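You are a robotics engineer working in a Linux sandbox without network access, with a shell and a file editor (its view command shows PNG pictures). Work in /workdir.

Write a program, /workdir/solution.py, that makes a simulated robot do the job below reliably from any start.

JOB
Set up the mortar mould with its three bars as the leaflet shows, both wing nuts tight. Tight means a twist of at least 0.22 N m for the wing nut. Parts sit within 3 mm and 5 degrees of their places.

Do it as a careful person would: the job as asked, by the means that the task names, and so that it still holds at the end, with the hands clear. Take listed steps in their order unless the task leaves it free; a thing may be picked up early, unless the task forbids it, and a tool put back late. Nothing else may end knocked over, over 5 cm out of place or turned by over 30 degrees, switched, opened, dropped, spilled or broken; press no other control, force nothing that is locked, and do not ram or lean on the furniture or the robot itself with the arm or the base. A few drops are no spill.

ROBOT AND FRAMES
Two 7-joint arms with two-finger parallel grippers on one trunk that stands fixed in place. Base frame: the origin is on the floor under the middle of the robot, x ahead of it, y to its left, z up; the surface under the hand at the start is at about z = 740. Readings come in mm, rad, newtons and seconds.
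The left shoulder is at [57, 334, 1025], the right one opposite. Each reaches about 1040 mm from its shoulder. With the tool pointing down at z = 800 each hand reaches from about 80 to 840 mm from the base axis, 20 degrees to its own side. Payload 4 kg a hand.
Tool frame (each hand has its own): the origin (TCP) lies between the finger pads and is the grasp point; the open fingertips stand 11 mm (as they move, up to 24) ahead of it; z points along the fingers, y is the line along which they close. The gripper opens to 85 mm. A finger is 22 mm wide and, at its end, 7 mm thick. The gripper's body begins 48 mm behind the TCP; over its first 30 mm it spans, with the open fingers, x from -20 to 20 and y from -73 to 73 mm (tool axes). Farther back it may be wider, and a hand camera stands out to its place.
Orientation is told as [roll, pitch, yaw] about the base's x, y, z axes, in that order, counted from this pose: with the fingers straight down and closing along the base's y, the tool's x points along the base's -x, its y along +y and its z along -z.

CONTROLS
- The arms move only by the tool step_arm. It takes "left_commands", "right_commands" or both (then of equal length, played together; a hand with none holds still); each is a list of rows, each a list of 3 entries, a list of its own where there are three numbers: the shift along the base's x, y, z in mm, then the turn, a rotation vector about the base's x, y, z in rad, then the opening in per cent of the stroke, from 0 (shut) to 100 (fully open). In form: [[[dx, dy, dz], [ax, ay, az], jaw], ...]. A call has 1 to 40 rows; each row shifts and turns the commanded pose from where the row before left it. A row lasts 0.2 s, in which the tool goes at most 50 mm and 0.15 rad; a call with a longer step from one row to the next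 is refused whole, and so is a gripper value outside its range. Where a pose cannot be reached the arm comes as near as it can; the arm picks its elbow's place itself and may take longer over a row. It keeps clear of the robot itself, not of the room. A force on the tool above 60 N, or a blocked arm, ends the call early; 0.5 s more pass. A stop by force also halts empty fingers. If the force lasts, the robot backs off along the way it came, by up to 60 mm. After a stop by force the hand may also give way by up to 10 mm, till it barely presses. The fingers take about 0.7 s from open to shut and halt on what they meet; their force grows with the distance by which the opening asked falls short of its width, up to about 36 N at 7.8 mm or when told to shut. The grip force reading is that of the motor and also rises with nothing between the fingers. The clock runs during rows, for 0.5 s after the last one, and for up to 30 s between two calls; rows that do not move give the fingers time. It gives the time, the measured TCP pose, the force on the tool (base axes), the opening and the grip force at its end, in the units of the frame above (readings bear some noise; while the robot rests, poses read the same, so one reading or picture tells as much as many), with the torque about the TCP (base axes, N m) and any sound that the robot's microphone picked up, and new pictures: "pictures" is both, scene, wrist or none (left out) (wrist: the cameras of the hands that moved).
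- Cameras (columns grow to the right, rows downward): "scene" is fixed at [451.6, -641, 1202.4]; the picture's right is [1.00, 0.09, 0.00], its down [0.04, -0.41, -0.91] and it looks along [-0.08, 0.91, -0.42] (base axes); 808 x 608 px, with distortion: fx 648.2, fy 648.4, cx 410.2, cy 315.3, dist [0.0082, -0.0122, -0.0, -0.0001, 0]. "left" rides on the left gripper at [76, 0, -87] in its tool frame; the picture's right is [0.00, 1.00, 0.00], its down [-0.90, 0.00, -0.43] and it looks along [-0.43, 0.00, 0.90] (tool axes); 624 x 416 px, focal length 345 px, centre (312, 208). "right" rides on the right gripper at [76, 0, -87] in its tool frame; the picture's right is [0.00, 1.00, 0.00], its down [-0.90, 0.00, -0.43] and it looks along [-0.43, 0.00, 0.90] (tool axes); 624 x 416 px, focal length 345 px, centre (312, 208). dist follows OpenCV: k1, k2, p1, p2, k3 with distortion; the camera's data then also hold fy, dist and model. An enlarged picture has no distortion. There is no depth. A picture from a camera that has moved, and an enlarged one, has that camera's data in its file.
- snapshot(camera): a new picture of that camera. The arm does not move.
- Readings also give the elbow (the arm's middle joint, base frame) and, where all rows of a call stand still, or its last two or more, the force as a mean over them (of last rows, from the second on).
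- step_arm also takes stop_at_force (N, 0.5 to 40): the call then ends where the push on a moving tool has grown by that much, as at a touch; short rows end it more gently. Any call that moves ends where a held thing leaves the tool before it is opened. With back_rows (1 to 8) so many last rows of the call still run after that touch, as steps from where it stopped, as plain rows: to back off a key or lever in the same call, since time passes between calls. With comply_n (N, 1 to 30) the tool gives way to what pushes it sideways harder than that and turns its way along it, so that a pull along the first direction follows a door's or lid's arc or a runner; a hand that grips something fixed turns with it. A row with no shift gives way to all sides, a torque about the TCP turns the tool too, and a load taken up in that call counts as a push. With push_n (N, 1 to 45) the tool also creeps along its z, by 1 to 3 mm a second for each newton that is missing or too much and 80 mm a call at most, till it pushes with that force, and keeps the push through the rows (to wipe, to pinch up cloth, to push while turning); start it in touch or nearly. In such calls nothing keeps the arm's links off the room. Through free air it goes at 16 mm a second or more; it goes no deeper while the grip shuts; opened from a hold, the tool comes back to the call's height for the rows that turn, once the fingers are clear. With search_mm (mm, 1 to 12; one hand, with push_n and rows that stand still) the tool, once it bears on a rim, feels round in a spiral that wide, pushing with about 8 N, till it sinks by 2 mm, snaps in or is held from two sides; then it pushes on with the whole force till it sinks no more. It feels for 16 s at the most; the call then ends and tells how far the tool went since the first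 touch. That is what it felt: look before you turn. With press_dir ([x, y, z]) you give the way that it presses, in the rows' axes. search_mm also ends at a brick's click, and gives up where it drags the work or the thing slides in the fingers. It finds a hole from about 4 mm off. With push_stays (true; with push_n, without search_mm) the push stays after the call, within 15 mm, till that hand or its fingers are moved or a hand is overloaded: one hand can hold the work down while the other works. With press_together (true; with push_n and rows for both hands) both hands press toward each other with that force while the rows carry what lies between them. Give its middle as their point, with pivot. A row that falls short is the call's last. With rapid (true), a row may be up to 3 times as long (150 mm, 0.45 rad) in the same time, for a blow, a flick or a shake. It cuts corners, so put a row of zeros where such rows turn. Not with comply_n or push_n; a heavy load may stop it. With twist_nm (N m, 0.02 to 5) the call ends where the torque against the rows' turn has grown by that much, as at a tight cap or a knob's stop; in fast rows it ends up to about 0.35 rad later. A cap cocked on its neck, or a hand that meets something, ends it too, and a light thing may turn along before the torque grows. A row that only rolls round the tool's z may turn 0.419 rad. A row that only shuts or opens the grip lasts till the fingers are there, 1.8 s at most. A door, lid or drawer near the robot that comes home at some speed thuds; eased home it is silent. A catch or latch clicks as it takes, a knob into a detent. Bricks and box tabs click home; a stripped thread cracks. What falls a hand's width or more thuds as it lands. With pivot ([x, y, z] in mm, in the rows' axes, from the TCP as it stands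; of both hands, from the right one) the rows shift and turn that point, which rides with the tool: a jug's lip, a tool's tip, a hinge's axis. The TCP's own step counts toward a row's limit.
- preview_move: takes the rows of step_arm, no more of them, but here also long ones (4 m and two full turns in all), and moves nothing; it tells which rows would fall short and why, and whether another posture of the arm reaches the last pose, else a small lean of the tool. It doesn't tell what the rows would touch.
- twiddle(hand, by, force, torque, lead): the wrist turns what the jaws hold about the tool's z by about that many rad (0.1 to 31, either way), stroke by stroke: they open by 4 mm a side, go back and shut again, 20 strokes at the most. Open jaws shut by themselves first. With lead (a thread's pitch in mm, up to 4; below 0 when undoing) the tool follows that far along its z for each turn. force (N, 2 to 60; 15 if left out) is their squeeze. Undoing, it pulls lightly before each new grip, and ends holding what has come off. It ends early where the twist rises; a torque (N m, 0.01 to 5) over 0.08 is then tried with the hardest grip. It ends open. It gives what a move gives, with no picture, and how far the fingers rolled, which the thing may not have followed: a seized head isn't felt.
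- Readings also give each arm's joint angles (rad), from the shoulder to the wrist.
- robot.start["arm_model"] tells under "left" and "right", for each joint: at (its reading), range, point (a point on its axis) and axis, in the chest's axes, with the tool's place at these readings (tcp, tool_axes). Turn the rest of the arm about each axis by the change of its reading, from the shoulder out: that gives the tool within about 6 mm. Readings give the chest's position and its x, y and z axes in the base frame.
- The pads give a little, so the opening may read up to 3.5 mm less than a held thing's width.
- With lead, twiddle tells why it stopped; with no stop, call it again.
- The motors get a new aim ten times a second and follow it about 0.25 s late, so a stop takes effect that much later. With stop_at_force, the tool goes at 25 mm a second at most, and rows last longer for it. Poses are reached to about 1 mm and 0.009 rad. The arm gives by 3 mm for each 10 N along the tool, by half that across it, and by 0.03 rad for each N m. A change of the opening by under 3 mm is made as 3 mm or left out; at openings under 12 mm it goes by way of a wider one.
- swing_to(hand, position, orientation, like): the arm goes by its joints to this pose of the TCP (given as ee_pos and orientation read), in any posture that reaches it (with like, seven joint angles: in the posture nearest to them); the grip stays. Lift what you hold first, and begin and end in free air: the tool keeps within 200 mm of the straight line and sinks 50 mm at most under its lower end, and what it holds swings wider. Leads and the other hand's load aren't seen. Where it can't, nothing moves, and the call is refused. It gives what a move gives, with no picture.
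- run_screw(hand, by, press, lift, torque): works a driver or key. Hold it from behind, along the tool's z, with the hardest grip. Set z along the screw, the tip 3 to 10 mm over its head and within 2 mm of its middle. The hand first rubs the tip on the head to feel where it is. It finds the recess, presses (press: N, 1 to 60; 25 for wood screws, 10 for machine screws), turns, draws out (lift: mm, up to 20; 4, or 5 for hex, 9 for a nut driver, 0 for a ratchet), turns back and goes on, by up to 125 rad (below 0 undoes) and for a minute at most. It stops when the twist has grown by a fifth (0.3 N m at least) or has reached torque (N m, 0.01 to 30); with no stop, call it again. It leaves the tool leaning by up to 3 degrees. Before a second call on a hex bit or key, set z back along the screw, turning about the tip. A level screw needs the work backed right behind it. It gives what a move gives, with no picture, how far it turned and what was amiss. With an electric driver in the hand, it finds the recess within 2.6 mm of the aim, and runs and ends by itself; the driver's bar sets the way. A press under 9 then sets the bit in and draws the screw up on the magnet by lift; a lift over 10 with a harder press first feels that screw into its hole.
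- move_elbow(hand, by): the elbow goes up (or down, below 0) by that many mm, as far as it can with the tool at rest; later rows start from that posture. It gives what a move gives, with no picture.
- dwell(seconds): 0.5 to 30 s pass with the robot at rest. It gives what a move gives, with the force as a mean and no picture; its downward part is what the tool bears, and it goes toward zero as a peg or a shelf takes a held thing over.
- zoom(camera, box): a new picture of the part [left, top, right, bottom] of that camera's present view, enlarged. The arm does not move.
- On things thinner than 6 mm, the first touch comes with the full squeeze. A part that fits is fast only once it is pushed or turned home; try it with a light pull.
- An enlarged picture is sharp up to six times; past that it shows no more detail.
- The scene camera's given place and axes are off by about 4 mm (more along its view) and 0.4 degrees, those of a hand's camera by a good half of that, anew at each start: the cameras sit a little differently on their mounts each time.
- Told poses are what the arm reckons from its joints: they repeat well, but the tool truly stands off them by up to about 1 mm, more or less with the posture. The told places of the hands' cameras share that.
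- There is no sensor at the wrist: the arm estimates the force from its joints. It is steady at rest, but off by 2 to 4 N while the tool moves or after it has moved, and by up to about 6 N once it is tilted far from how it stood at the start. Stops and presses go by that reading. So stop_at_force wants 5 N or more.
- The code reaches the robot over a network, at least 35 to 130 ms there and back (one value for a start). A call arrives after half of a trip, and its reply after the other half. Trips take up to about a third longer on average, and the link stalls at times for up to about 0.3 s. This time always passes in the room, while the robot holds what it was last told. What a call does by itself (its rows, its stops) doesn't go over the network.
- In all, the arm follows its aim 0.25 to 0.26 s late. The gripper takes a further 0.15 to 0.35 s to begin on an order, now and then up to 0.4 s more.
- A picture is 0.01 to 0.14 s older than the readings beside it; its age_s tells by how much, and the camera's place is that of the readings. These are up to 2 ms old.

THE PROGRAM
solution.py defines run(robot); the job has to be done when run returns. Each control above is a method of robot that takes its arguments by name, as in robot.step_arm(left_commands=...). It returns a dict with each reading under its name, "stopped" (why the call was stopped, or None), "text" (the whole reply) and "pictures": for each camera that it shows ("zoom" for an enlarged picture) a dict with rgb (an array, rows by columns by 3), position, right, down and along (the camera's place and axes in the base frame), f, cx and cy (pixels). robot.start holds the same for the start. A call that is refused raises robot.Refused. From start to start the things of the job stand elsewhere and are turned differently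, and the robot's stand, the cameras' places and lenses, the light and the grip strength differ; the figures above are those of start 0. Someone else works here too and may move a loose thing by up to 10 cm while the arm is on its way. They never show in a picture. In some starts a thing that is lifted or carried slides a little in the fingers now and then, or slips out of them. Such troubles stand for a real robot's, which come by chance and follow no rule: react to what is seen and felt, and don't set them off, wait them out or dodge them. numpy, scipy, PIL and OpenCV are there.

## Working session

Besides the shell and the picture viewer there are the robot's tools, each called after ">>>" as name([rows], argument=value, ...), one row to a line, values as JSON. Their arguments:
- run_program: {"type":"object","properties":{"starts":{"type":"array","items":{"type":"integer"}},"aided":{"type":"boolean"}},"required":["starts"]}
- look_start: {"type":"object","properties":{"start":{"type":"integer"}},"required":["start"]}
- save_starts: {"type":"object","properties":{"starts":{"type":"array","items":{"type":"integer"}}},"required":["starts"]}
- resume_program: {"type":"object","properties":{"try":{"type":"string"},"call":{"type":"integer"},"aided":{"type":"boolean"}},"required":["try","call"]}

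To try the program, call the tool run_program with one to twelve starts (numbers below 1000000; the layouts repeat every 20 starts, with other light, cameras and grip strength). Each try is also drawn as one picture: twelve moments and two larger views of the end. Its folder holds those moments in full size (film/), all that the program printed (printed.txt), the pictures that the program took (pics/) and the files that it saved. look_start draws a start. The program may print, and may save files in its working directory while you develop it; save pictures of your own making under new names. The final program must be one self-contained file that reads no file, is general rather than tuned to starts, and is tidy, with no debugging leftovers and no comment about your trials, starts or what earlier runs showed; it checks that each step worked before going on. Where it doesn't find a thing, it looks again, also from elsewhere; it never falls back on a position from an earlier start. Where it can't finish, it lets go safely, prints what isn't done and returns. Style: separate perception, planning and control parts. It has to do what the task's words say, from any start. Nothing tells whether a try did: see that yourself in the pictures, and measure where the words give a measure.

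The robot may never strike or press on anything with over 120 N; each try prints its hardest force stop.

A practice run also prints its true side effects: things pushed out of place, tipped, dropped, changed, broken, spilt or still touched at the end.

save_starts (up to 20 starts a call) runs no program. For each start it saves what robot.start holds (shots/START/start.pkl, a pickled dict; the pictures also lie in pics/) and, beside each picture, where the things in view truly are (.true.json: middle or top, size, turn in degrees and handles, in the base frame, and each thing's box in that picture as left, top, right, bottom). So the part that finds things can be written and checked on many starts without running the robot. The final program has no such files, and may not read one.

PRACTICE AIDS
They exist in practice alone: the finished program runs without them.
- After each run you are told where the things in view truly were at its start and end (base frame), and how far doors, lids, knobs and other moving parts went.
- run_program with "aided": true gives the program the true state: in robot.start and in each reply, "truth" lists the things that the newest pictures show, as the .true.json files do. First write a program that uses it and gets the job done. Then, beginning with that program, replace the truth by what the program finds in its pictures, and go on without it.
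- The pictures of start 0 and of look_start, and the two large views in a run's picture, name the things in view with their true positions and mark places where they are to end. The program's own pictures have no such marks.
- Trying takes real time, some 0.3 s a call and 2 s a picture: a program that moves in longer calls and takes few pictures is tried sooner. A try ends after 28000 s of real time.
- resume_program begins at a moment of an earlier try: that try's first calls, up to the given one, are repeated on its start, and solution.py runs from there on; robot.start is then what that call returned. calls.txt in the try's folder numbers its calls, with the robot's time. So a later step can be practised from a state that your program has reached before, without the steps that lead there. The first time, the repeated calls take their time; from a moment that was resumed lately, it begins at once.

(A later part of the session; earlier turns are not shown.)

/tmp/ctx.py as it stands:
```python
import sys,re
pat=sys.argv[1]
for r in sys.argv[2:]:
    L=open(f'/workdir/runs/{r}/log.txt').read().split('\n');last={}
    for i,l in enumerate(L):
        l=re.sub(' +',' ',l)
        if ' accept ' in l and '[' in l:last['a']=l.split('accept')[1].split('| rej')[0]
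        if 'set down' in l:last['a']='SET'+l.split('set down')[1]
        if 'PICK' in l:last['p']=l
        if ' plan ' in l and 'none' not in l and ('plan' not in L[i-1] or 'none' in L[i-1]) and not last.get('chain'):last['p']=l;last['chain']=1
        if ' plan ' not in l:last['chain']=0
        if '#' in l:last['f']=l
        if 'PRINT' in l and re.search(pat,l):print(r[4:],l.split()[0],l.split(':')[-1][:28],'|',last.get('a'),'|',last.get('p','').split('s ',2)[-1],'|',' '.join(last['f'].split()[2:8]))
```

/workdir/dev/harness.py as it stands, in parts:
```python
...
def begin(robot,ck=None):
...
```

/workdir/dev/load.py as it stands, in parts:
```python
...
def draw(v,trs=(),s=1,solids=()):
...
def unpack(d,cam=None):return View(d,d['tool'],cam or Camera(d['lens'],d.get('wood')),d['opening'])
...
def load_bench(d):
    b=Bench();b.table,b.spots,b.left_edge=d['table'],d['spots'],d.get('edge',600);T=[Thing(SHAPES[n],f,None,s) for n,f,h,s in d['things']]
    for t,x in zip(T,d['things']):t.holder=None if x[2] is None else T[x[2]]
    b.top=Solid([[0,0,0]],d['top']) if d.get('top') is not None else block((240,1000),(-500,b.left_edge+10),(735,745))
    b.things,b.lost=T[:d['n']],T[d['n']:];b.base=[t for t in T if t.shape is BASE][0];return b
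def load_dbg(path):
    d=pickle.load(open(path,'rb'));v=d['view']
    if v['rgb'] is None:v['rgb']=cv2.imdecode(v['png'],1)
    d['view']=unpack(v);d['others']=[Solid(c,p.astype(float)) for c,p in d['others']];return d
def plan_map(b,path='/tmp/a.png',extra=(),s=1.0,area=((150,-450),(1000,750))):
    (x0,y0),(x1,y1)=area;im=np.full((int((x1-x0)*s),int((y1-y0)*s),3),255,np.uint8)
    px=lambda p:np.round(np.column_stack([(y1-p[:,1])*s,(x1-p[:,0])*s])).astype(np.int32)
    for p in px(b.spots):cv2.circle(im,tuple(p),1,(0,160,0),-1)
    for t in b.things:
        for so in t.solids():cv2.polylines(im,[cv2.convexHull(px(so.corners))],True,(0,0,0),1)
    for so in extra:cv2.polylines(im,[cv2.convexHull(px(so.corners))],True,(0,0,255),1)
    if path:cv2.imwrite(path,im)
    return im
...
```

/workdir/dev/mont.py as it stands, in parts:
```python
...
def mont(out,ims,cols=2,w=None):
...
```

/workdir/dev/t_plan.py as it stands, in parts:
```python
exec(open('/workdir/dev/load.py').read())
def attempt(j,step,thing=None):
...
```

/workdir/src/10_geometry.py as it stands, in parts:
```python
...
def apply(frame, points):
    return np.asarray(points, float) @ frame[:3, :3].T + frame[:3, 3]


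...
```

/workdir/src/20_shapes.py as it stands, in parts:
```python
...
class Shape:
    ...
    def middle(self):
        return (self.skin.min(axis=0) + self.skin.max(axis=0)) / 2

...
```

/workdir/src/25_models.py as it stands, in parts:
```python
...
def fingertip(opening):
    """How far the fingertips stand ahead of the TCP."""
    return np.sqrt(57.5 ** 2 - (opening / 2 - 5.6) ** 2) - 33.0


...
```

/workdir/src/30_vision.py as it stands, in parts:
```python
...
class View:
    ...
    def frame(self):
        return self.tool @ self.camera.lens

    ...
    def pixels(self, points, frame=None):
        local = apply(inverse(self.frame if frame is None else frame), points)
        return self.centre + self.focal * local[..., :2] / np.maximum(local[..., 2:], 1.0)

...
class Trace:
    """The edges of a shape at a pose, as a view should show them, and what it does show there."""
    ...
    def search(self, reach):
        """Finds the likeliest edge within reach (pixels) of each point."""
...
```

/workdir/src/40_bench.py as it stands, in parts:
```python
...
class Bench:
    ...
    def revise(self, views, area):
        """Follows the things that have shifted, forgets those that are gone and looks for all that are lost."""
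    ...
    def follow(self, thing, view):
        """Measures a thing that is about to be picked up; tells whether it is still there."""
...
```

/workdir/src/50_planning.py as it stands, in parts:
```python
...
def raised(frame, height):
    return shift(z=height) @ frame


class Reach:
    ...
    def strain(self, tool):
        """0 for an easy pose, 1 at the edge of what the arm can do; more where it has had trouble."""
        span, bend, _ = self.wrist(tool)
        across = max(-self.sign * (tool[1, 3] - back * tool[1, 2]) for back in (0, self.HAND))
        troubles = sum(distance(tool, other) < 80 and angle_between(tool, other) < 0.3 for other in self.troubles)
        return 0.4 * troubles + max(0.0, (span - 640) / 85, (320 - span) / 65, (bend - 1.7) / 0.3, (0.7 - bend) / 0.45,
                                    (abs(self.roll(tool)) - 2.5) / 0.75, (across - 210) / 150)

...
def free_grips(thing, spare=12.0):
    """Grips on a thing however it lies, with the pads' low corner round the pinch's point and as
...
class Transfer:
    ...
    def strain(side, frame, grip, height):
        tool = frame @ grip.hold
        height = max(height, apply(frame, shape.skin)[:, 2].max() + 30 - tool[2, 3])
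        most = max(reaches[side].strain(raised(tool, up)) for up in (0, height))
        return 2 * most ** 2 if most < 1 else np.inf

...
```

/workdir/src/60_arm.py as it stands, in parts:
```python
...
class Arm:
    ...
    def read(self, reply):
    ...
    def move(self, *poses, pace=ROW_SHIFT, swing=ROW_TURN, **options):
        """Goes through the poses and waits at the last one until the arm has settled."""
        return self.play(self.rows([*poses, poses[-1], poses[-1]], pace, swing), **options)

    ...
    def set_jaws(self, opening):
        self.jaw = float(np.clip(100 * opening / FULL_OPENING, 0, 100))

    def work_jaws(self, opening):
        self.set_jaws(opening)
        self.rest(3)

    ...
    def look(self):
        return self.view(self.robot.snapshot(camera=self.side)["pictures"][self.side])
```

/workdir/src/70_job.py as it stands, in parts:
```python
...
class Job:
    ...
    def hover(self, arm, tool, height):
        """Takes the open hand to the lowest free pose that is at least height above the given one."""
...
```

```bash
cd /workdir; python3 /tmp/ctx.py 'missed the wing' $(ls runs | grep '^030') | grep -v "^start17 1[3-9]" | cut -c1-230; W=210 ./lg runs/030_start17 | sed -n '/== 9/,$p' | grep -v "plan .* none" | tail -n +1 | head -70
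```

```text
start17 501  the fingers missed the wing |  wing nut 0.45 [485.7 -152.2 748.4 | -90.0 0.0 -160.3]  | wing nut right 2.02 grip[0.0 -14.8 26.3 | 180.0 40.0 -90.0] 1 | #153 follow wing nut sup 0.64
start17 602  the fingers missed the wing |  wing nut 0.33 [530.6 -246.5 739.8 | 0.0 0.0 90.5]  | wing nut right 0.96 grip[0.0 0.0 27.4 | 180.0 0.0 180.0] 0 | #192 follow_mould mould sup 0.91 n313
start17 615  the fingers missed the wing |  wing nut 0.33 [530.6 -246.5 739.8 | 0.0 0.0 90.5]  | wing nut right 0.96 grip[0.0 0.0 27.4 | 180.0 0.0 180.0] 0 | #194 follow_mould mould sup 0.92 n337
start17 627  the fingers missed the wing |  wing nut 0.33 [530.6 -246.5 739.8 | 0.0 0.0 90.5]  | wing nut right 0.96 grip[0.0 0.0 27.4 | 180.0 0.0 180.0] 0 | #195 follow_mould mould sup 0.91 n411
start17 639  the fingers missed the wing |  wing nut 0.33 [530.6 -246.5 739.8 | 0.0 0.0 90.5]  | wing nut right 0.96 grip[0.0 0.0 27.4 | 180.0 0.0 180.0] 0 | #196 follow_mould mould sup 0.91 n522
start17 651  the fingers missed the wing |  wing nut 0.33 [530.6 -246.5 739.8 | 0.0 0.0 90.5]  | wing nut right 0.96 grip[0.0 0.0 27.4 | 180.0 0.0 180.0] 0 | #197 follow_mould mould sup 0.86 n511
start17 663  the fingers missed the wing |  wing nut 0.33 [530.6 -246.5 739.8 | 0.0 0.0 90.5]  | wing nut right 0.96 grip[0.0 0.0 27.4 | 180.0 0.0 180.0] 0 | #198 follow_mould mould sup 0.90 n606
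start17 675  the fingers missed the wing |  wing nut 0.33 [530.6 -246.5 739.8 | 0.0 0.0 90.5]  | wing nut right 0.96 grip[0.0 0.0 27.4 | 180.0 0.0 180.0] 0 | #199 follow_mould mould sup 0.86 n517
start17 687  the fingers missed the wing |  wing nut 0.33 [530.6 -246.5 739.8 | 0.0 0.0 90.5]  | wing nut right 0.96 grip[0.0 0.0 27.4 | 180.0 0.0 180.0] 0 | #200 follow_mould mould sup 0.91 n514
start17 699  the fingers missed the wing |  wing nut 0.33 [530.6 -246.5 739.8 | 0.0 0.0 90.5]  | wing nut right 0.96 grip[0.0 0.0 27.4 | 180.0 0.0 180.0] 0 | #201 follow_mould mould sup 0.91 n413
start17 711  the fingers missed the wing |  wing nut 0.33 [530.6 -246.5 739.8 | 0.0 0.0 90.5]  | wing nut right 0.96 grip[0.0 0.0 27.4 | 180.0 0.0 180.0] 0 | #202 follow_mould mould sup 0.90 n578
start17 723  the fingers missed the wing |  wing nut 0.33 [530.6 -246.5 739.8 | 0.0 0.0 90.5]  | wing nut right 0.96 grip[0.0 0.0 27.4 | 180.0 0.0 180.0] 0 | #203 follow_mould mould sup 0.90 n602
start2 580  the fingers missed the wing |  wing nut 0.40 [504.0 295.1 748.4 | -90.0 0.0 -50.2]  | wing nut left 1.57 grip[-5.0 -20.0 9.0 | 90.0 0.0 -165.0] 16 | #231 follow wing nut sup 0.51
start2 603  the fingers missed the wing |  wing nut 0.42 [503.3 297.0 748.4 | -90.0 0.0 -50.4]  | wing nut left 2.28 grip[-7.0 -22.2 9.0 | 90.0 0.0 -180.0] 36 | #241 follow wing nut sup 0.41
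start2 626  the fingers missed the wing |  wing nut 0.38 [505.2 298.9 748.4 | -90.0 0.0 -53.3]  | wing nut left 2.53 grip[-18.0 -19.9 9.0 | 90.0 0.0 140.0] 4 | #251 follow wing nut sup 0.51
start2 650  the fingers missed the wing |  wing nut 0.42 [507.1 301.2 748.4 | 90.0 0.0 146.3]  | wing nut left 2.03 grip[0.0 14.8 26.3 | 180.0 40.0 90.0] 6 | #261 follow wing nut sup 0.60
start3 573  the fingers missed the wing |  wing nut 0.41 [799.1 -196.4 750.8 | -90.0 0.0 -108.5]  | wing nut right 1.36 grip[0.0 -18.7 6.1 | -0.0 -60.0 -90.0] 4 | #206 follow wing nut sup 0.56
start3 595  the fingers missed the wing |  wing nut 0.33 [820.9 -193.2 750.8 | 90.0 0.0 27.3]  | wing nut right 2.09 grip[-3.7 18.4 9.0 | 90.0 0.0 30.0] 3 | #216 follow wing nut sup 0.63
start3 617  the fingers missed the wing |  wing nut 0.37 [822.7 -195.4 750.4 | 90.0 0.0 26.0]  | wing nut right 2.69 grip[-1.8 18.2 9.0 | -90.0 -0.0 -165.0] 4 | #226 follow wing nut sup 0.44
start3 639  the fingers missed the wing |  wing nut 0.36 [823.8 -198.6 750.6 | 90.0 0.0 26.3]  | wing nut right 3.21 grip[-3.7 18.4 9.0 | -90.0 0.0 -150.0] 3 | #236 follow wing nut sup 0.40
start3 662  the fingers missed the wing |  wing nut 0.33 [826.6 -201.1 748.4 | 90.0 0.0 27.3]  | wing nut right 4.08 grip[-3.7 18.4 9.0 | 90.0 0.0 30.0] 3 | #246 follow wing nut sup 0.64
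start3 687  the fingers missed the wing |  wing nut 0.38 [825.6 -206.2 751.1 | 90.0 0.0 28.0]  | wing nut right 4.07 grip[-9.6 15.9 9.0 | 90.0 0.0 50.0] 15 | #256 follow wing nut sup 0.58
start8 594  the fingers missed the wing |  wing nut 0.40 [464.2 91.5 748.4 | -90.0 -0.0 -97.2]  | wing nut right 1.12 grip[0.0 -17.7 9.1 | 0.0 75.0 90.0] 28 | #191 follow wing nut sup 0.63
start8 649  the fingers missed the wing |  wing nut 0.30 [502.8 151.0 752.9 | 121.7 0.0 -96.2]  | wing nut right 1.75 grip[0.0 19.7 9.0 | 0.0 73.3 -90.0] 24 | #212 follow wing nut sup 0.51
start8 677  the fingers missed the wing |  wing nut 0.37 [512.2 144.5 748.4 | -90.0 0.0 117.4]  | wing nut right 2.25 grip[-0.0 -14.8 26.3 | 180.0 40.0 -90.0] 31 | #222 follow wing nut sup 0.61
start8 704  the fingers missed the wing |  wing nut 0.40 [510.4 153.8 748.4 | -90.0 0.0 74.8]  | wing nut right 2.03 grip[0.0 -14.8 26.3 | -180.0 40.0 -90.0] 31 | #232 follow wing nut sup 0.57
551 1284s == 9 a wing nut on its stud
551 1284s plan 4.9s wing nut right 2.40 grip[-0.0 14.5 18.0 | 90.0 -90.0 0.0] 51
551 1284s plan 0.4s wing nut right 3.38 grip[0.0 16.3 23.8 | 180.0 -50.0 -90.0] 55
551 1284s plan 0.0s wing nut right 0.95 grip[0.0 0.0 27.4 | 180.0 0.0 180.0] 0
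557 1304s #165 follow wing nut sup 0.81 n194 [ 0.1 -1.2 -0.9 -0.1 22.7 0.1]
557 1304s #166 follow wing nut sup 0.63 n216 [ 0.4 -0.1 -0.5 -7. 19. 0. ]
557 1304s #167 follow wing nut sup 0.72 n222 [ 0.3 -0.4 -0.6 -2.7 14.8 0. ]
557 1304s #168 follow wing nut sup 0.70 n212 [ 0.2 -0. -0.4 1.1 6.4 -0. ]
557 1304s #169 follow wing nut sup 0.65 n227 [ 0.1 -0.3 -0.4 2.5 7.1 -0. ]
559 1307s #170 follow wing nut sup 0.78 n226 [-0.1 -2. -0.6 -0.2 9. 0. ]
559 1307s #171 follow wing nut sup 0.61 n209 [ 0.3 -0.9 0. -2.1 5.2 0. ]
559 1307s #172 follow wing nut sup 0.65 n219 [ 0.1 -1.1 0.1 -3.3 18.2 0.1]
559 1307s #173 follow wing nut sup 0.68 n220 [-0.3 -1. -0.1 -0.4 -1.8 -0. ]
559 1307s #174 follow wing nut sup 0.61 n214 [-0.4 -1. -0.1 0.1 0.8 -0. ]
562 1312s picked F[-0.2 -0.8 -1.9] M[ 0.13 -0.13 0.04] op40.0 q7 0.49
562 1312s DROP wing nut at row 20
563 1318s PRINT Setback with a wing nut on its stud: the right arm stopped: the wing nut slipped out.
577 1345s revise12 edge 625.00 3 views; lost ['wing nut']
577 1345s accept wing nut 0.33 [530.6 -246.5 739.8 | 0.0 0.0 90.5] | rejected wing nut 0.26 wing nut 0.13 wing nut 0.08
577 1345s revised in 10s; lost []
577 1345s plan 0.0s wing nut right 0.96 grip[0.0 0.0 27.4 | 180.0 0.0 180.0] 0
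580 1361s #175 follow_mould mould sup 0.87 n564 [ 0.5 0.5 0.4 -0.4 -0.9 4.4]
584 1367s #176 follow wing nut sup 0.82 n172 [ 0.9 -0.1 -1. -0. -0. 3.5]
584 1367s #177 follow wing nut sup 0.64 n152 [ 0.5 0.2 -0.7 0. -0. 1.4]
584 1367s #178 follow wing nut sup 0.66 n153 [ 0.9 0.1 -1. 0. -0. -2.2]
584 1367s #179 follow wing nut sup 0.69 n153 [ 0.8 -0.2 -1. -0. -0. 6. ]
584 1367s #180 follow wing nut sup 0.61 n149 [ 0.5 -0.3 -0.6 -0. 0. 1.1]
586 1370s #181 follow wing nut sup 0.84 n177 [-0.3 -0. -0.6 0.1 -0.1 -7. ]
586 1370s #182 follow wing nut sup 0.66 n184 [-0.4 -0.1 -0.5 0.1 -0. -1.7]
586 1370s #183 follow wing nut sup 0.71 n156 [ -0.4 -0. -0.5 0.1 -0.1 -10.6]
586 1370s #184 follow wing nut sup 0.74 n156 [-0.4 0.1 -0.5 -0. -0.1 5.5]
586 1370s #185 follow wing nut sup 0.64 n184 [-0.4 0.2 -0.4 -0. -0. -0.4]
589 1376s picked F[-0.1 -0.4 -1.2] M[ 0.1 -0.07 -0.02] op16.8 q7 -1.38
592 1382s #186 follow_load wing nut sup 0.79 n164 [ 1.2 -0. -2.1 -0.4 2. 1.6]
592 1382s #187 follow_load wing nut sup 0.79 n164 [ 1.2 -0. -2.1 -0.4 2.1 1.6]
592 1382s #188 follow_mould mould sup 0.88 n326 [-0.1 0.2 0.1 -0.2 -0.1 -0.9]
594 1383s #189 follow_load wing nut sup 0.78 n164 [ 0. -0. -0.1 -0.5 0.1 0.7]
594 1383s #190 follow_load wing nut sup 0.78 n164 [ 0. 0. -0.1 -0.5 0.2 0.5]
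594 1383s #191 follow_mould mould sup 0.85 n337 [ 0.1 -0.1 -0.1 0. -0. 0.6]
595 1386s inserted [-0.5 -0.8 11.9 -6. 0.1 2.2] F[-0.4 -1. -1.2] M[ 0.3 -0.16 0.06] op16.8 q7 -0.81
596 1387s ~ ['heard: thud']
599 1390s #192 follow_mould mould sup 0.91 n313 [-0. -0. 0.2 -0.4 -0.6 -1. ]
599 1390s above_seat wing nut 1.52
602 1398s PRINT Setback with a wing nut on its stud: the fingers missed the wing nut.
611 1417s #193 follow_mould mould sup 0.92 n331 [ 0. -0.2 0.3 -0.4 -0.5 1.6]
611 1417s above_seat wing nut -2.75
611 1417s == 10 both wing nuts tight
612 1417s #194 follow_mould mould sup 0.92 n337 [ 0.1 -0. 0.2 -0.5 -0.6 0.2]
612 1417s above_seat wing nut -3.02
615 1425s PRINT Setback with both wing nuts tight: the fingers missed the wing nut.
624 1444s #195 follow_mould mould sup 0.91 n411 [-0.2 0.1 0.1 -2.7 -0.6 -0.7]
624 1444s above_seat wing nut -2.81
627 1452s PRINT Setback with both wing nuts tight: the fingers missed the wing nut.
636 1471s #196 follow_mould mould sup 0.91 n522 [ 0.2 0.3 0.1 -1.7 -0.6 -0.8]
636 1471s above_seat wing nut -1.37
639 1478s PRINT Setback with both wing nuts tight: the fingers missed the wing nut.
648 1497s #197 follow_mould mould sup 0.86 n511 [-0.4 -0.3 0.1 -1.3 -0.6 2.1]
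648 1497s above_seat wing nut -0.98
651 1504s PRINT Setback with both wing nuts tight: the fingers missed the wing nut.
660 1523s #198 follow_mould mould sup 0.90 n606 [ 0.3 0.6 -0.1 -0.9 -0.6 -2.9]
660 1523s above_seat wing nut -0.30
663 1530s PRINT Setback with both wing nuts tight: the fingers missed the wing nut.
672 1549s #199 follow_mould mould sup 0.86 n517 [-0.2 -0.6 0.2 -1.5 -0.6 1. ]
672 1549s above_seat wing nut -1.97
675 1557s PRINT Setback with both wing nuts tight: the fingers missed the wing nut.
684 1575s #200 follow_mould mould sup 0.91 n514 [ 0.2 0. 0.2 -2.2 -1.1 0.3]
684 1575s above_seat wing nut -2.58
687 1583s PRINT Setback with both wing nuts tight: the fingers missed the wing nut.
696 1602s #201 follow_mould mould sup 0.91 n413 [-0.1 0.1 0.1 -1.5 -0.5 0.4]
696 1602s above_seat wing nut 0.27
```

```bash
cd /workdir && for d in runs/030_*; do echo $d $(stat -c %y $d/ck_0.pkl | cut -c12-19) $(stat -c %y $d/printed.txt | cut -c12-19) $(tail -1 $d/log.txt | cut -c1-60); done; sed -n 578,581p runs/030_start2/calls.txt | cut -c1-200; grep -h -B6 "above_seat wing nut" runs/0{25,28,29,30}*/log.txt | grep inserted | awk '{gsub(/[][]/," ");printf "%s ",$6}'; echo; grep -h -A3 "inserted.*op16" runs/0{25,28,29,30}*/log.txt | grep "above_seat wing" | awk '{printf "%s ",$NF}'; sed -n 20,60p dev/harness.py | cut -c1-250
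```

```text
runs/030_start13 20:57:31 21:32:49 890 1932s cpu 154.51 elbow y 588.10 edge 690.00
runs/030_start17 20:57:30 21:31:31 729 1676s cpu 687.31 elbow y 601.00 edge 625.00
runs/030_start2 20:57:31 21:41:43 1087 2545s cpu 246.03 elbow y 562.10 edge 630.00
runs/030_start3 20:57:44 21:52:01 1198 2759s cpu 258.76 elbow y 513.00 edge 575.00
runs/030_start6 20:57:44 21:37:36 941 2164s cpu 215.87 elbow y 450.10 edge 540.00
runs/030_start8 20:57:30 02:56:41 2346 6794s cpu 16632.96 elbow y 584.10 edge 580.00
578 1307.8 s snapshot
579 1310.3 s step_arm
580 1312.1 s step_arm
581 1313.9 s step_arm
4.6 4.9 6. 6.6 4.1 5.7 6. 5.8 4.5 6.2 4.7 4.4 5.3 5.9 5.8 6.2 6.4 5.6 6.3 5.6 6.4 6.1 6. 5.9 6.7 11.9 6.7 7. 6. 6.3 6.3 6.2 5.1 8.3 
-11.7] 6.81 5.6] 32.8] -38.5] 44.8] -68.1] -8.2] -11.2] 4.47 3.2] 5.54 -7.4] 7.12 -1.8] 73.6] -73.5] 23.3] 12.2] 32.9] 54.3] 6.59 -40.8] -19.7] -13.8] 40.7] -16.3] 83.7] -2.1] 6.10 26.9] 21.2] -33.7] -117.5] 7.2] 62.4] 17.8] 56.2] 20.1] 32.8] -20.9] 0.2] 11.6] 19.9] -16.2] 93.2] 18.3] 44.8] 48.4] 5.96 1.52 4.4] 114.3] 12.2] 80.1] -7.1] 6.36 17.2] 84.4] ] 6.56 -21.6] ] -4.9] 25.7] 8.6] 6.55     f=_fit(shape,frame,views,*a,**k)
    if len(views)==1 and shape.name!='pads' and not(len(a) and a[0] is ON_STUD and f.support<.68):
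        fr=sys._getframe(1)
        while fr.f_code.co_name in('<genexpr>','fit_either_way','fit_over_seat','best_of','fitted'):fr=fr.f_back
        others=k.get('others',a[1] if len(a)>1 else ())
        STATE['n']+=1
        log('  #%d'%STATE['n'],fr.f_code.co_name,shape.name,'sup %.2f n%d'%(f.support,f.seen),np.round(six(inverse(frame)@f.frame),1))
        if STATE['keep']:
            os.makedirs('dbg',exist_ok=True)
            cv2.imwrite('dbg/%03d.jpg'%STATE['n'],draw(views[0],[Trace(views[0],shape,f.frame,others).search(2)],1.5),[1,80])
            pickle.dump(dict(call=STATE['calls'],view={**pack(views[0]),'rgb':None,'png':cv2.imencode('.png',views[0].rgb.astype(np.uint8))[1]},shape=shape.name,frame=frame,result=f.frame,others=[(s.corners.astype('f4'),s.planes.astype('f4')) for s i
    return f
def wrap_method(cls,name,before=None,after=None):
    f=getattr(cls,name)
    def g(self,*a,**k):
        if before:before(self,*a,**k)
        t=time.process_time();out=f(self,*a,**k);STATE['dt']=time.process_time()-t
        if after:after(out,self,*a,**k)
        return out
    setattr(cls,name,g)
def state(arm):return 'F%s M%s op%.1f q7 %.2f'%(np.round(arm.force,1),np.round(arm.moment,2),arm.opening,arm.joints[6])
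def keep_views(bench,views,area):
    STATE['rev']=STATE.get('rev',0)+1
    pickle.dump(dict(views=[pack(v) for v in views],area=area,bench=dump_bench(bench),truth=STATE.get('truth')),open('revise%d.pkl'%STATE['rev'],'wb'))
    log('revise%d'%STATE['rev'],'edge',bench.left_edge,len(views),'views; lost',[t.name for t in bench.lost] if len(bench.lost)<9 else 'all')
_accept=Bench.accept
def accept(self,s,views,*a):
    s=list(s);before=list(self.lost);so=self.solids();s2=[(m*colour_match(x,views,so),x) for m,x in s];_accept(self,s,views,*a);s=sorted(s2,key=lambda p:-p[0])
    got=[t for t in before if t not in self.lost];used=[any(x.frame is t.frame for t in got) for m,x in s]
    if s:log('  accept','; '.join('%s %.2f %s'%(x.name,m,P(x.frame) if len(before)<5 else '') for (m,x),u in zip(s,used) if u),'| rejected',' '.join('%s %.2f'%(x.name,m) for (m,x) in [p for p,u in zip(s,used) if not u][:3]))
Bench.accept=accept
wrap_method(Bench,'revise',keep_views,lambda o,b,*a:log('  revised in %.0fs; lost'%STATE['dt'],[t.name for t in b.lost]))
wrap_method(Bench,'above_seat',None,lambda o,b,t,*a:log('  above_seat',t,o))
wrap_method(Job,'plan',None,lambda o,j,*a:log('plan %.1fs'%STATE['dt'],*((o.thing,o.side,o.cost,o.grip,o.goal) if o else ('none',a[0]))))
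wrap_method(Job,'pick',None,lambda o,j,p:log('picked',state(j.arms[p.side])))
wrap_method(Job,'drag',lambda j,t:log('drag',t,t.frame),lambda o,j,t:log('dragged to',t.frame))
wrap_method(Job,'set_down',None,lambda o,j,arm,g:log('set down',g,g.frame))
wrap_method(Job,'insert',None,lambda o,j,arm,step,seat:log('inserted',np.round(six(inverse(j.bench.base.frame@seat)@arm.tool@inverse(arm.hold)),1),state(arm)))
wrap_method(Job,'screw',lambda j,*a:STATE.update(c0=STATE['calls']),lambda o,j,arm,*a:log('  screwed: twist %.2f in %d calls'%(o,STATE['calls']-STATE['c0'])))
DROP={'first':0,'again':0,'rng':None,'done':0}
_go=Job.go
```

```bash
cd /workdir && python3 - <<'E'
exec(open('/workdir/dev/load.py').read())
import re
ims=[]
for r in ('030_start17','030_start2','030_start3','030_start8'):
    L=open(f'runs/{r}/log.txt').read().split('\n');rev=None
    for i,l in enumerate(L):
        m=re.search(r'revise(\d+)',l)
        if m:rev=int(m[1])
        m=re.search(r'#(\d+) follow wing',l)
        if m:k=int(m[1])
        if 'missed the wing' in l and 'follow wing' in L[i-1]:
            c=[load_dbg(f'runs/{r}/dbg/{n:03d}.pkl') for n in range(k-4,k+1)];best=c[0];p=apply(best['result'],NUT.middle)
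            out=[]
            for q in (rev,rev+1):
                T=[t for t in pickle.load(open(f'runs/{r}/revise{q}.pkl','rb'))['truth'] if t['name']=='wing nut'];t=min(T,key=lambda t:np.linalg.norm(t['centre']-p));out.append((t['centre'],t['yaw'],t.get('tilt'),t['foot_top_z']))
            print(r[4:],l.split()[0],p.round(1),*out)
            v=best['view'];im=draw(v,[Trace(v,NUT,best['result']).search(2)],2);q=2*v.pixels(p[None])[0];im=cv2.getRectSubPix(im,(380,380),(float(q[0]),float(q[1])));cv2.putText(im,r[9:]+':'+l.split()[0],(5,25),0,.8,(0,255,255),2);ims.append(im)
mont('/tmp/a.png',ims,5,300)
E
```

```text
start17 501 [ 489.  -162.4  747.4] ([489.0, -162.0, 748.0], 21.0, 90, [734.0, 763.0]) ([478.0, -150.0, 750.0], -23.0, 0, [740.0, 761.0])
start2 580 [511.8 301.6 748.4] ([513.0, 302.0, 750.0], 127.0, 83, [732.0, 767.0]) ([512.0, 304.0, 749.0], 129.0, 86, [733.0, 766.0])
start2 603 [511.3 303.1 748.1] ([512.0, 304.0, 749.0], 129.0, 86, [733.0, 766.0]) ([514.0, 306.0, 749.0], 127.0, 86, [733.0, 766.0])
start2 626 [514.  305.7 749.1] ([514.0, 306.0, 749.0], 127.0, 86, [733.0, 766.0]) ([514.0, 310.0, 748.0], 146.0, 90, [734.0, 763.0])
start2 650 [513.4 310.2 747.8] ([514.0, 310.0, 748.0], 146.0, 90, [734.0, 763.0]) ([493.0, 271.0, 750.0], 85.0, 0, [740.0, 761.0])
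start3 573 [ 809.6 -199.   749.5] ([809.0, -199.0, 748.0], -108.0, 90, [737.0, 759.0]) ([827.0, -202.0, 748.0], -152.0, 90, [734.0, 763.0])
start3 595 [ 826.4 -202.3  747.7] ([827.0, -202.0, 748.0], -152.0, 90, [734.0, 763.0]) ([828.0, -205.0, 748.0], -154.0, 90, [734.0, 763.0])
start3 617 [ 829.8 -203.7  749.2] ([828.0, -205.0, 748.0], -154.0, 90, [734.0, 763.0]) ([829.0, -208.0, 748.0], -153.0, 90, [734.0, 763.0])
start3 639 [ 830.8 -206.8  749.2] ([829.0, -208.0, 748.0], -153.0, 90, [734.0, 763.0]) ([831.0, -211.0, 748.0], -153.0, 90, [734.0, 763.0])
start3 662 [ 831.1 -210.8  747.6] ([831.0, -211.0, 748.0], -153.0, 90, [734.0, 763.0]) ([832.0, -215.0, 748.0], -153.0, 90, [737.0, 760.0])
start3 687 [ 831.3 -215.1  750. ] ([832.0, -215.0, 748.0], -153.0, 90, [737.0, 760.0]) ([831.0, -217.0, 748.0], -153.0, 90, [737.0, 759.0])
start8 594 [475.8  90.  747.3] ([474.0, 90.0, 748.0], -96.0, 90, [734.0, 763.0]) ([461.0, 102.0, 750.0], -69.0, 0, [740.0, 761.0])
start8 649 [492.9 151.9 746.7] ([493.0, 151.0, 747.0], 86.0, 123, [735.0, 760.0]) ([502.0, 139.0, 748.0], 118.0, 90, [734.0, 763.0])
start8 677 [502.9 139.6 748. ] ([502.0, 139.0, 748.0], 118.0, 90, [734.0, 763.0]) ([499.0, 156.0, 748.0], 76.0, 90, [734.0, 763.0])
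start8 704 [499.2 156.3 747.7] ([499.0, 156.0, 748.0], 76.0, 90, [734.0, 763.0]) ([536.0, 166.0, 750.0], 106.0, 0, [740.0, 761.0])
```

View /tmp/a.png

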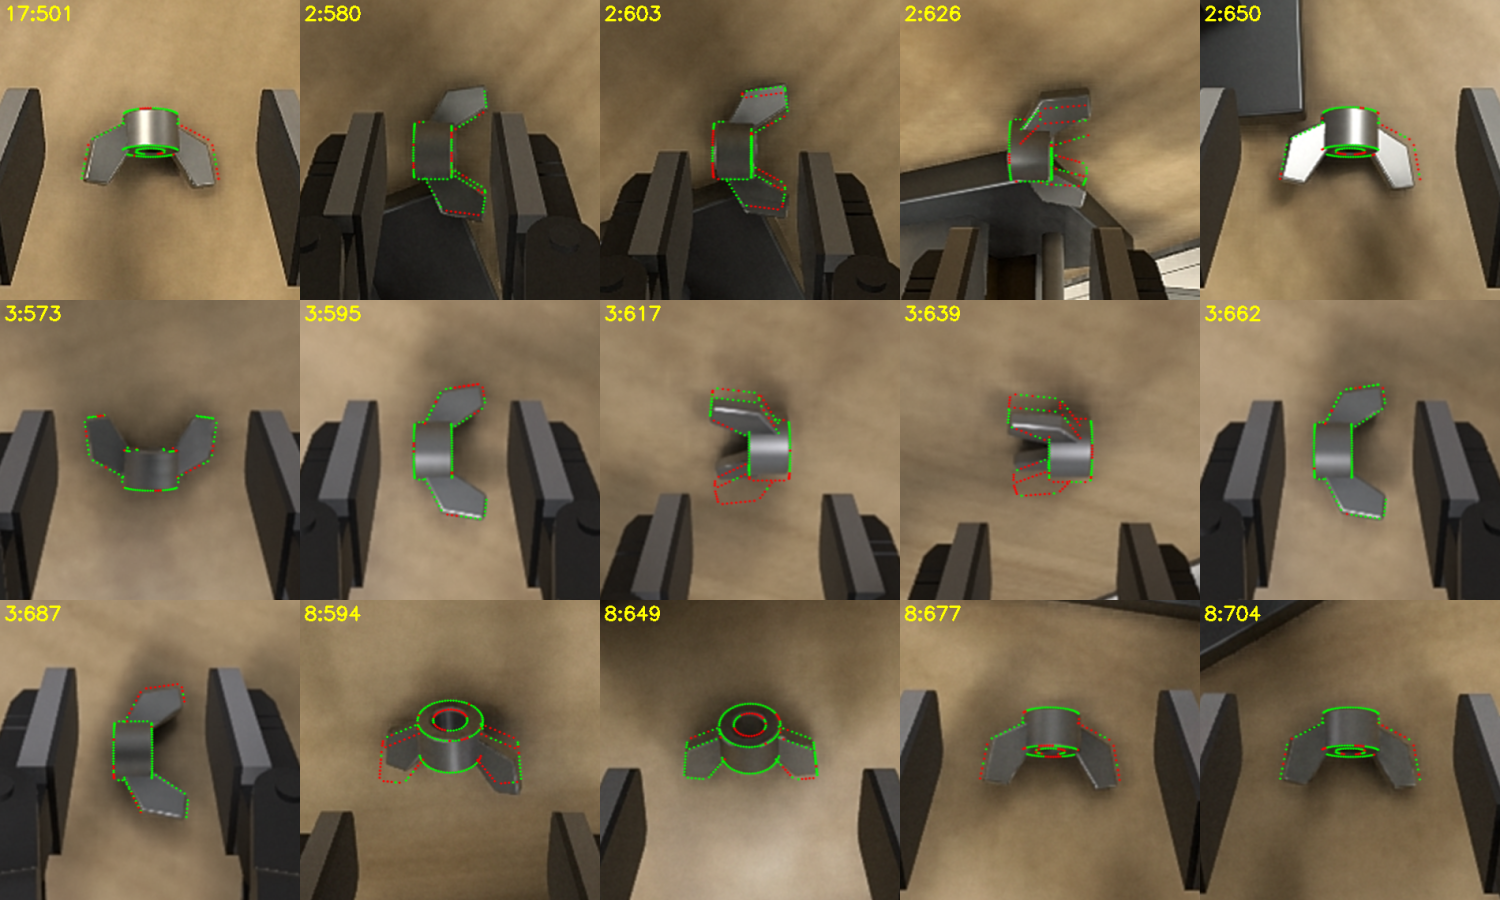

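```bash
cd /workdir && grep -n "revise\|== " runs/030_start8/log.txt | awk '$1>0' | sed -n '/== 8/,/== 10/p' | cut -c1-90 | grep -v revised; cat > dev/x_nut.py <<'E'
def setup(robot,rev=16,ck=9):
    R='/workdir/runs/030_start8/';STATE['keep']=False
    job=begin(robot,R+f'ck_{ck}.pkl');d=pickle.load(open(R+f'revise{rev}.pkl','rb'));b=job.bench=load_bench(d['bench']);nut=b.lost[0]
    for a in job.arms.values():a.aim=a.tool;a.jaw=100
    b.revise([unpack(v) for v in d['views']],d['area']);return job,nut
def shot(arm,nut,ims):
    v=arm.look();q=v.pixels(nut.middle()[None])[0];ims.append(cv2.resize(cv2.getRectSubPix(v.rgb.astype(np.uint8)[:,:,::-1].copy(),(240,180),(float(q[0]),float(q[1]))),None,fx=1.6,fy=1.6,interpolation=cv2.INTER_CUBIC))
def trial(job,nut,width,lean,lower=0,touch=False,steps=(0,)):
    arm=job.arms['right'];ims=[]
    G=[g for g in free_grips(nut) if abs(g.width-width)<.1 and abs(np.arccos(min(1,-(nut.frame@g.hold)[2,2]))/DEG-abs(lean))<1 and (width<30 or g.hold[2,2]*lean<=0)]
    g=min(G,key=lambda g:arm.reach.strain(nut.frame@g.hold));job.hover(arm,nut.frame@g.hold,70);job.bench.follow(nut,arm.look());arm.set_jaws(g.opening)
    arm.move(raised(nut.frame@g.hold,25));job.bench.follow(nut,arm.look());tool=raised(nut.frame@g.hold,-lower);arm.move(tool,pace=5)
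    low=lambda:apply(arm.tool,[(x,y*arm.opening/2,fingertip(arm.opening)) for x in(-11,11) for y in (-1,1)])[:,2].min()-740
    _print('at',P(arm.tool),'low %.1f'%low(),arm.force.round(1))
    if touch:
        for k in range(1,7):arm.move(raised(tool,-k));_print('  ',k,'low %.1f'%low(),arm.force.round(1))
        arm.move(tool)
    shot(arm,nut,ims)
    for o in steps:arm.work_jaws(o);_print('  asked',o,'opening',arm.opening,'low %.1f'%low(),arm.force.round(1));shot(arm,nut,ims)
    arm.move(raised(arm.aim,15),pace=8);_print('  lifted',arm.opening);shot(arm,nut,ims)
    cv2.imwrite('/tmp/x.png',np.hstack(ims));cv2.imwrite('x.png',np.hstack(ims))
E
./devsol "exec(open('/workdir/dev/x_nut.py').read(),globals());trial(*setup(robot,17),39.6,40,0,True,(41,0))" > /dev/null
```

```text
254:435 937s == 8 a wing nut on its stud
303:544 1175s == 9 a wing nut on its stud
320:569 1224s revise8 edge 580.00 3 views; lost ['wing nut']
618:584 1291s revise9 edge 580.00 3 views; lost ['wing nut']
639:610 1362s revise10 edge 580.00 3 views; lost ['wing nut']
658:639 1437s revise11 edge 580.00 3 views; lost ['wing nut']
679:665 1504s revise12 edge 580.00 3 views; lost ['wing nut']
696:693 1576s revise13 edge 580.00 3 views; lost ['wing nut']
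713:720 1646s revise14 edge 580.00 3 views; lost ['wing nut']
760:820 1885s == 10 both wing nuts tight
```

```bash
cd /workdir && ls && wc -l src/*.py && cat build devsol && cat dev/x_nut.py
```

```text
build
dev
devsol
lg
pics
runs
shots
solution.py
src
src_old2
src_old3
src_old4
src_old5
start0
summ.py
   131 src/10_geometry.py
   183 src/20_shapes.py
   125 src/25_models.py
   194 src/30_vision.py
   120 src/35_search.py
   149 src/37_strays.py
   337 src/40_bench.py
   383 src/50_planning.py
   133 src/60_arm.py
   396 src/70_job.py
     9 src/90_main.py
  2160 total
#!/bin/bash
cd /workdir; cat src/*.py > solution.py; python3 -m pyflakes solution.py 2>/dev/null; wc -l solution.py
#!/bin/bash
cd /workdir; printf "exec(open('/workdir/dev/harness.py').read())\ndef run(robot):\n    %s\n" "${1:-dev_run(robot)}" > solution.py; cat solution.py
def setup(robot,rev=16,ck=9):
    R='/workdir/runs/030_start8/';STATE['keep']=False
    job=begin(robot,R+f'ck_{ck}.pkl');d=pickle.load(open(R+f'revise{rev}.pkl','rb'));b=job.bench=load_bench(d['bench']);nut=b.lost[0]
    for a in job.arms.values():a.aim=a.tool;a.jaw=100
    b.revise([unpack(v) for v in d['views']],d['area']);return job,nut
def shot(arm,nut,ims):
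    v=arm.look();q=v.pixels(nut.middle()[None])[0];ims.append(cv2.resize(cv2.getRectSubPix(v.rgb.astype(np.uint8)[:,:,::-1].copy(),(240,180),(float(q[0]),float(q[1]))),None,fx=1.6,fy=1.6,interpolation=cv2.INTER_CUBIC))
def trial(job,nut,width,lean,lower=0,touch=False,steps=(0,)):
    arm=job.arms['right'];ims=[]
    G=[g for g in free_grips(nut) if abs(g.width-width)<.1 and abs(np.arccos(min(1,-(nut.frame@g.hold)[2,2]))/DEG-abs(lean))<1 and (width<30 or g.hold[2,2]*lean<=0)]
    g=min(G,key=lambda g:arm.reach.strain(nut.frame@g.hold));job.hover(arm,nut.frame@g.hold,70);job.bench.follow(nut,arm.look());arm.set_jaws(g.opening)
    arm.move(raised(nut.frame@g.hold,25));job.bench.follow(nut,arm.look());tool=raised(nut.frame@g.hold,-lower);arm.move(tool,pace=5)
    low=lambda:apply(arm.tool,[(x,y*arm.opening/2,fingertip(arm.opening)) for x in(-11,11) for y in (-1,1)])[:,2].min()-740
    _print('at',P(arm.tool),'low %.1f'%low(),arm.force.round(1))
    if touch:
        for k in range(1,7):arm.move(raised(tool,-k));_print('  ',k,'low %.1f'%low(),arm.force.round(1))
        arm.move(tool)
    shot(arm,nut,ims)
    for o in steps:arm.work_jaws(o);_print('  asked',o,'opening',arm.opening,'low %.1f'%low(),arm.force.round(1));shot(arm,nut,ims)
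    arm.move(raised(arm.aim,15),pace=8);_print('  lifted',arm.opening);shot(arm,nut,ims)
    cv2.imwrite('/tmp/x.png',np.hstack(ims));cv2.imwrite('x.png',np.hstack(ims))
```

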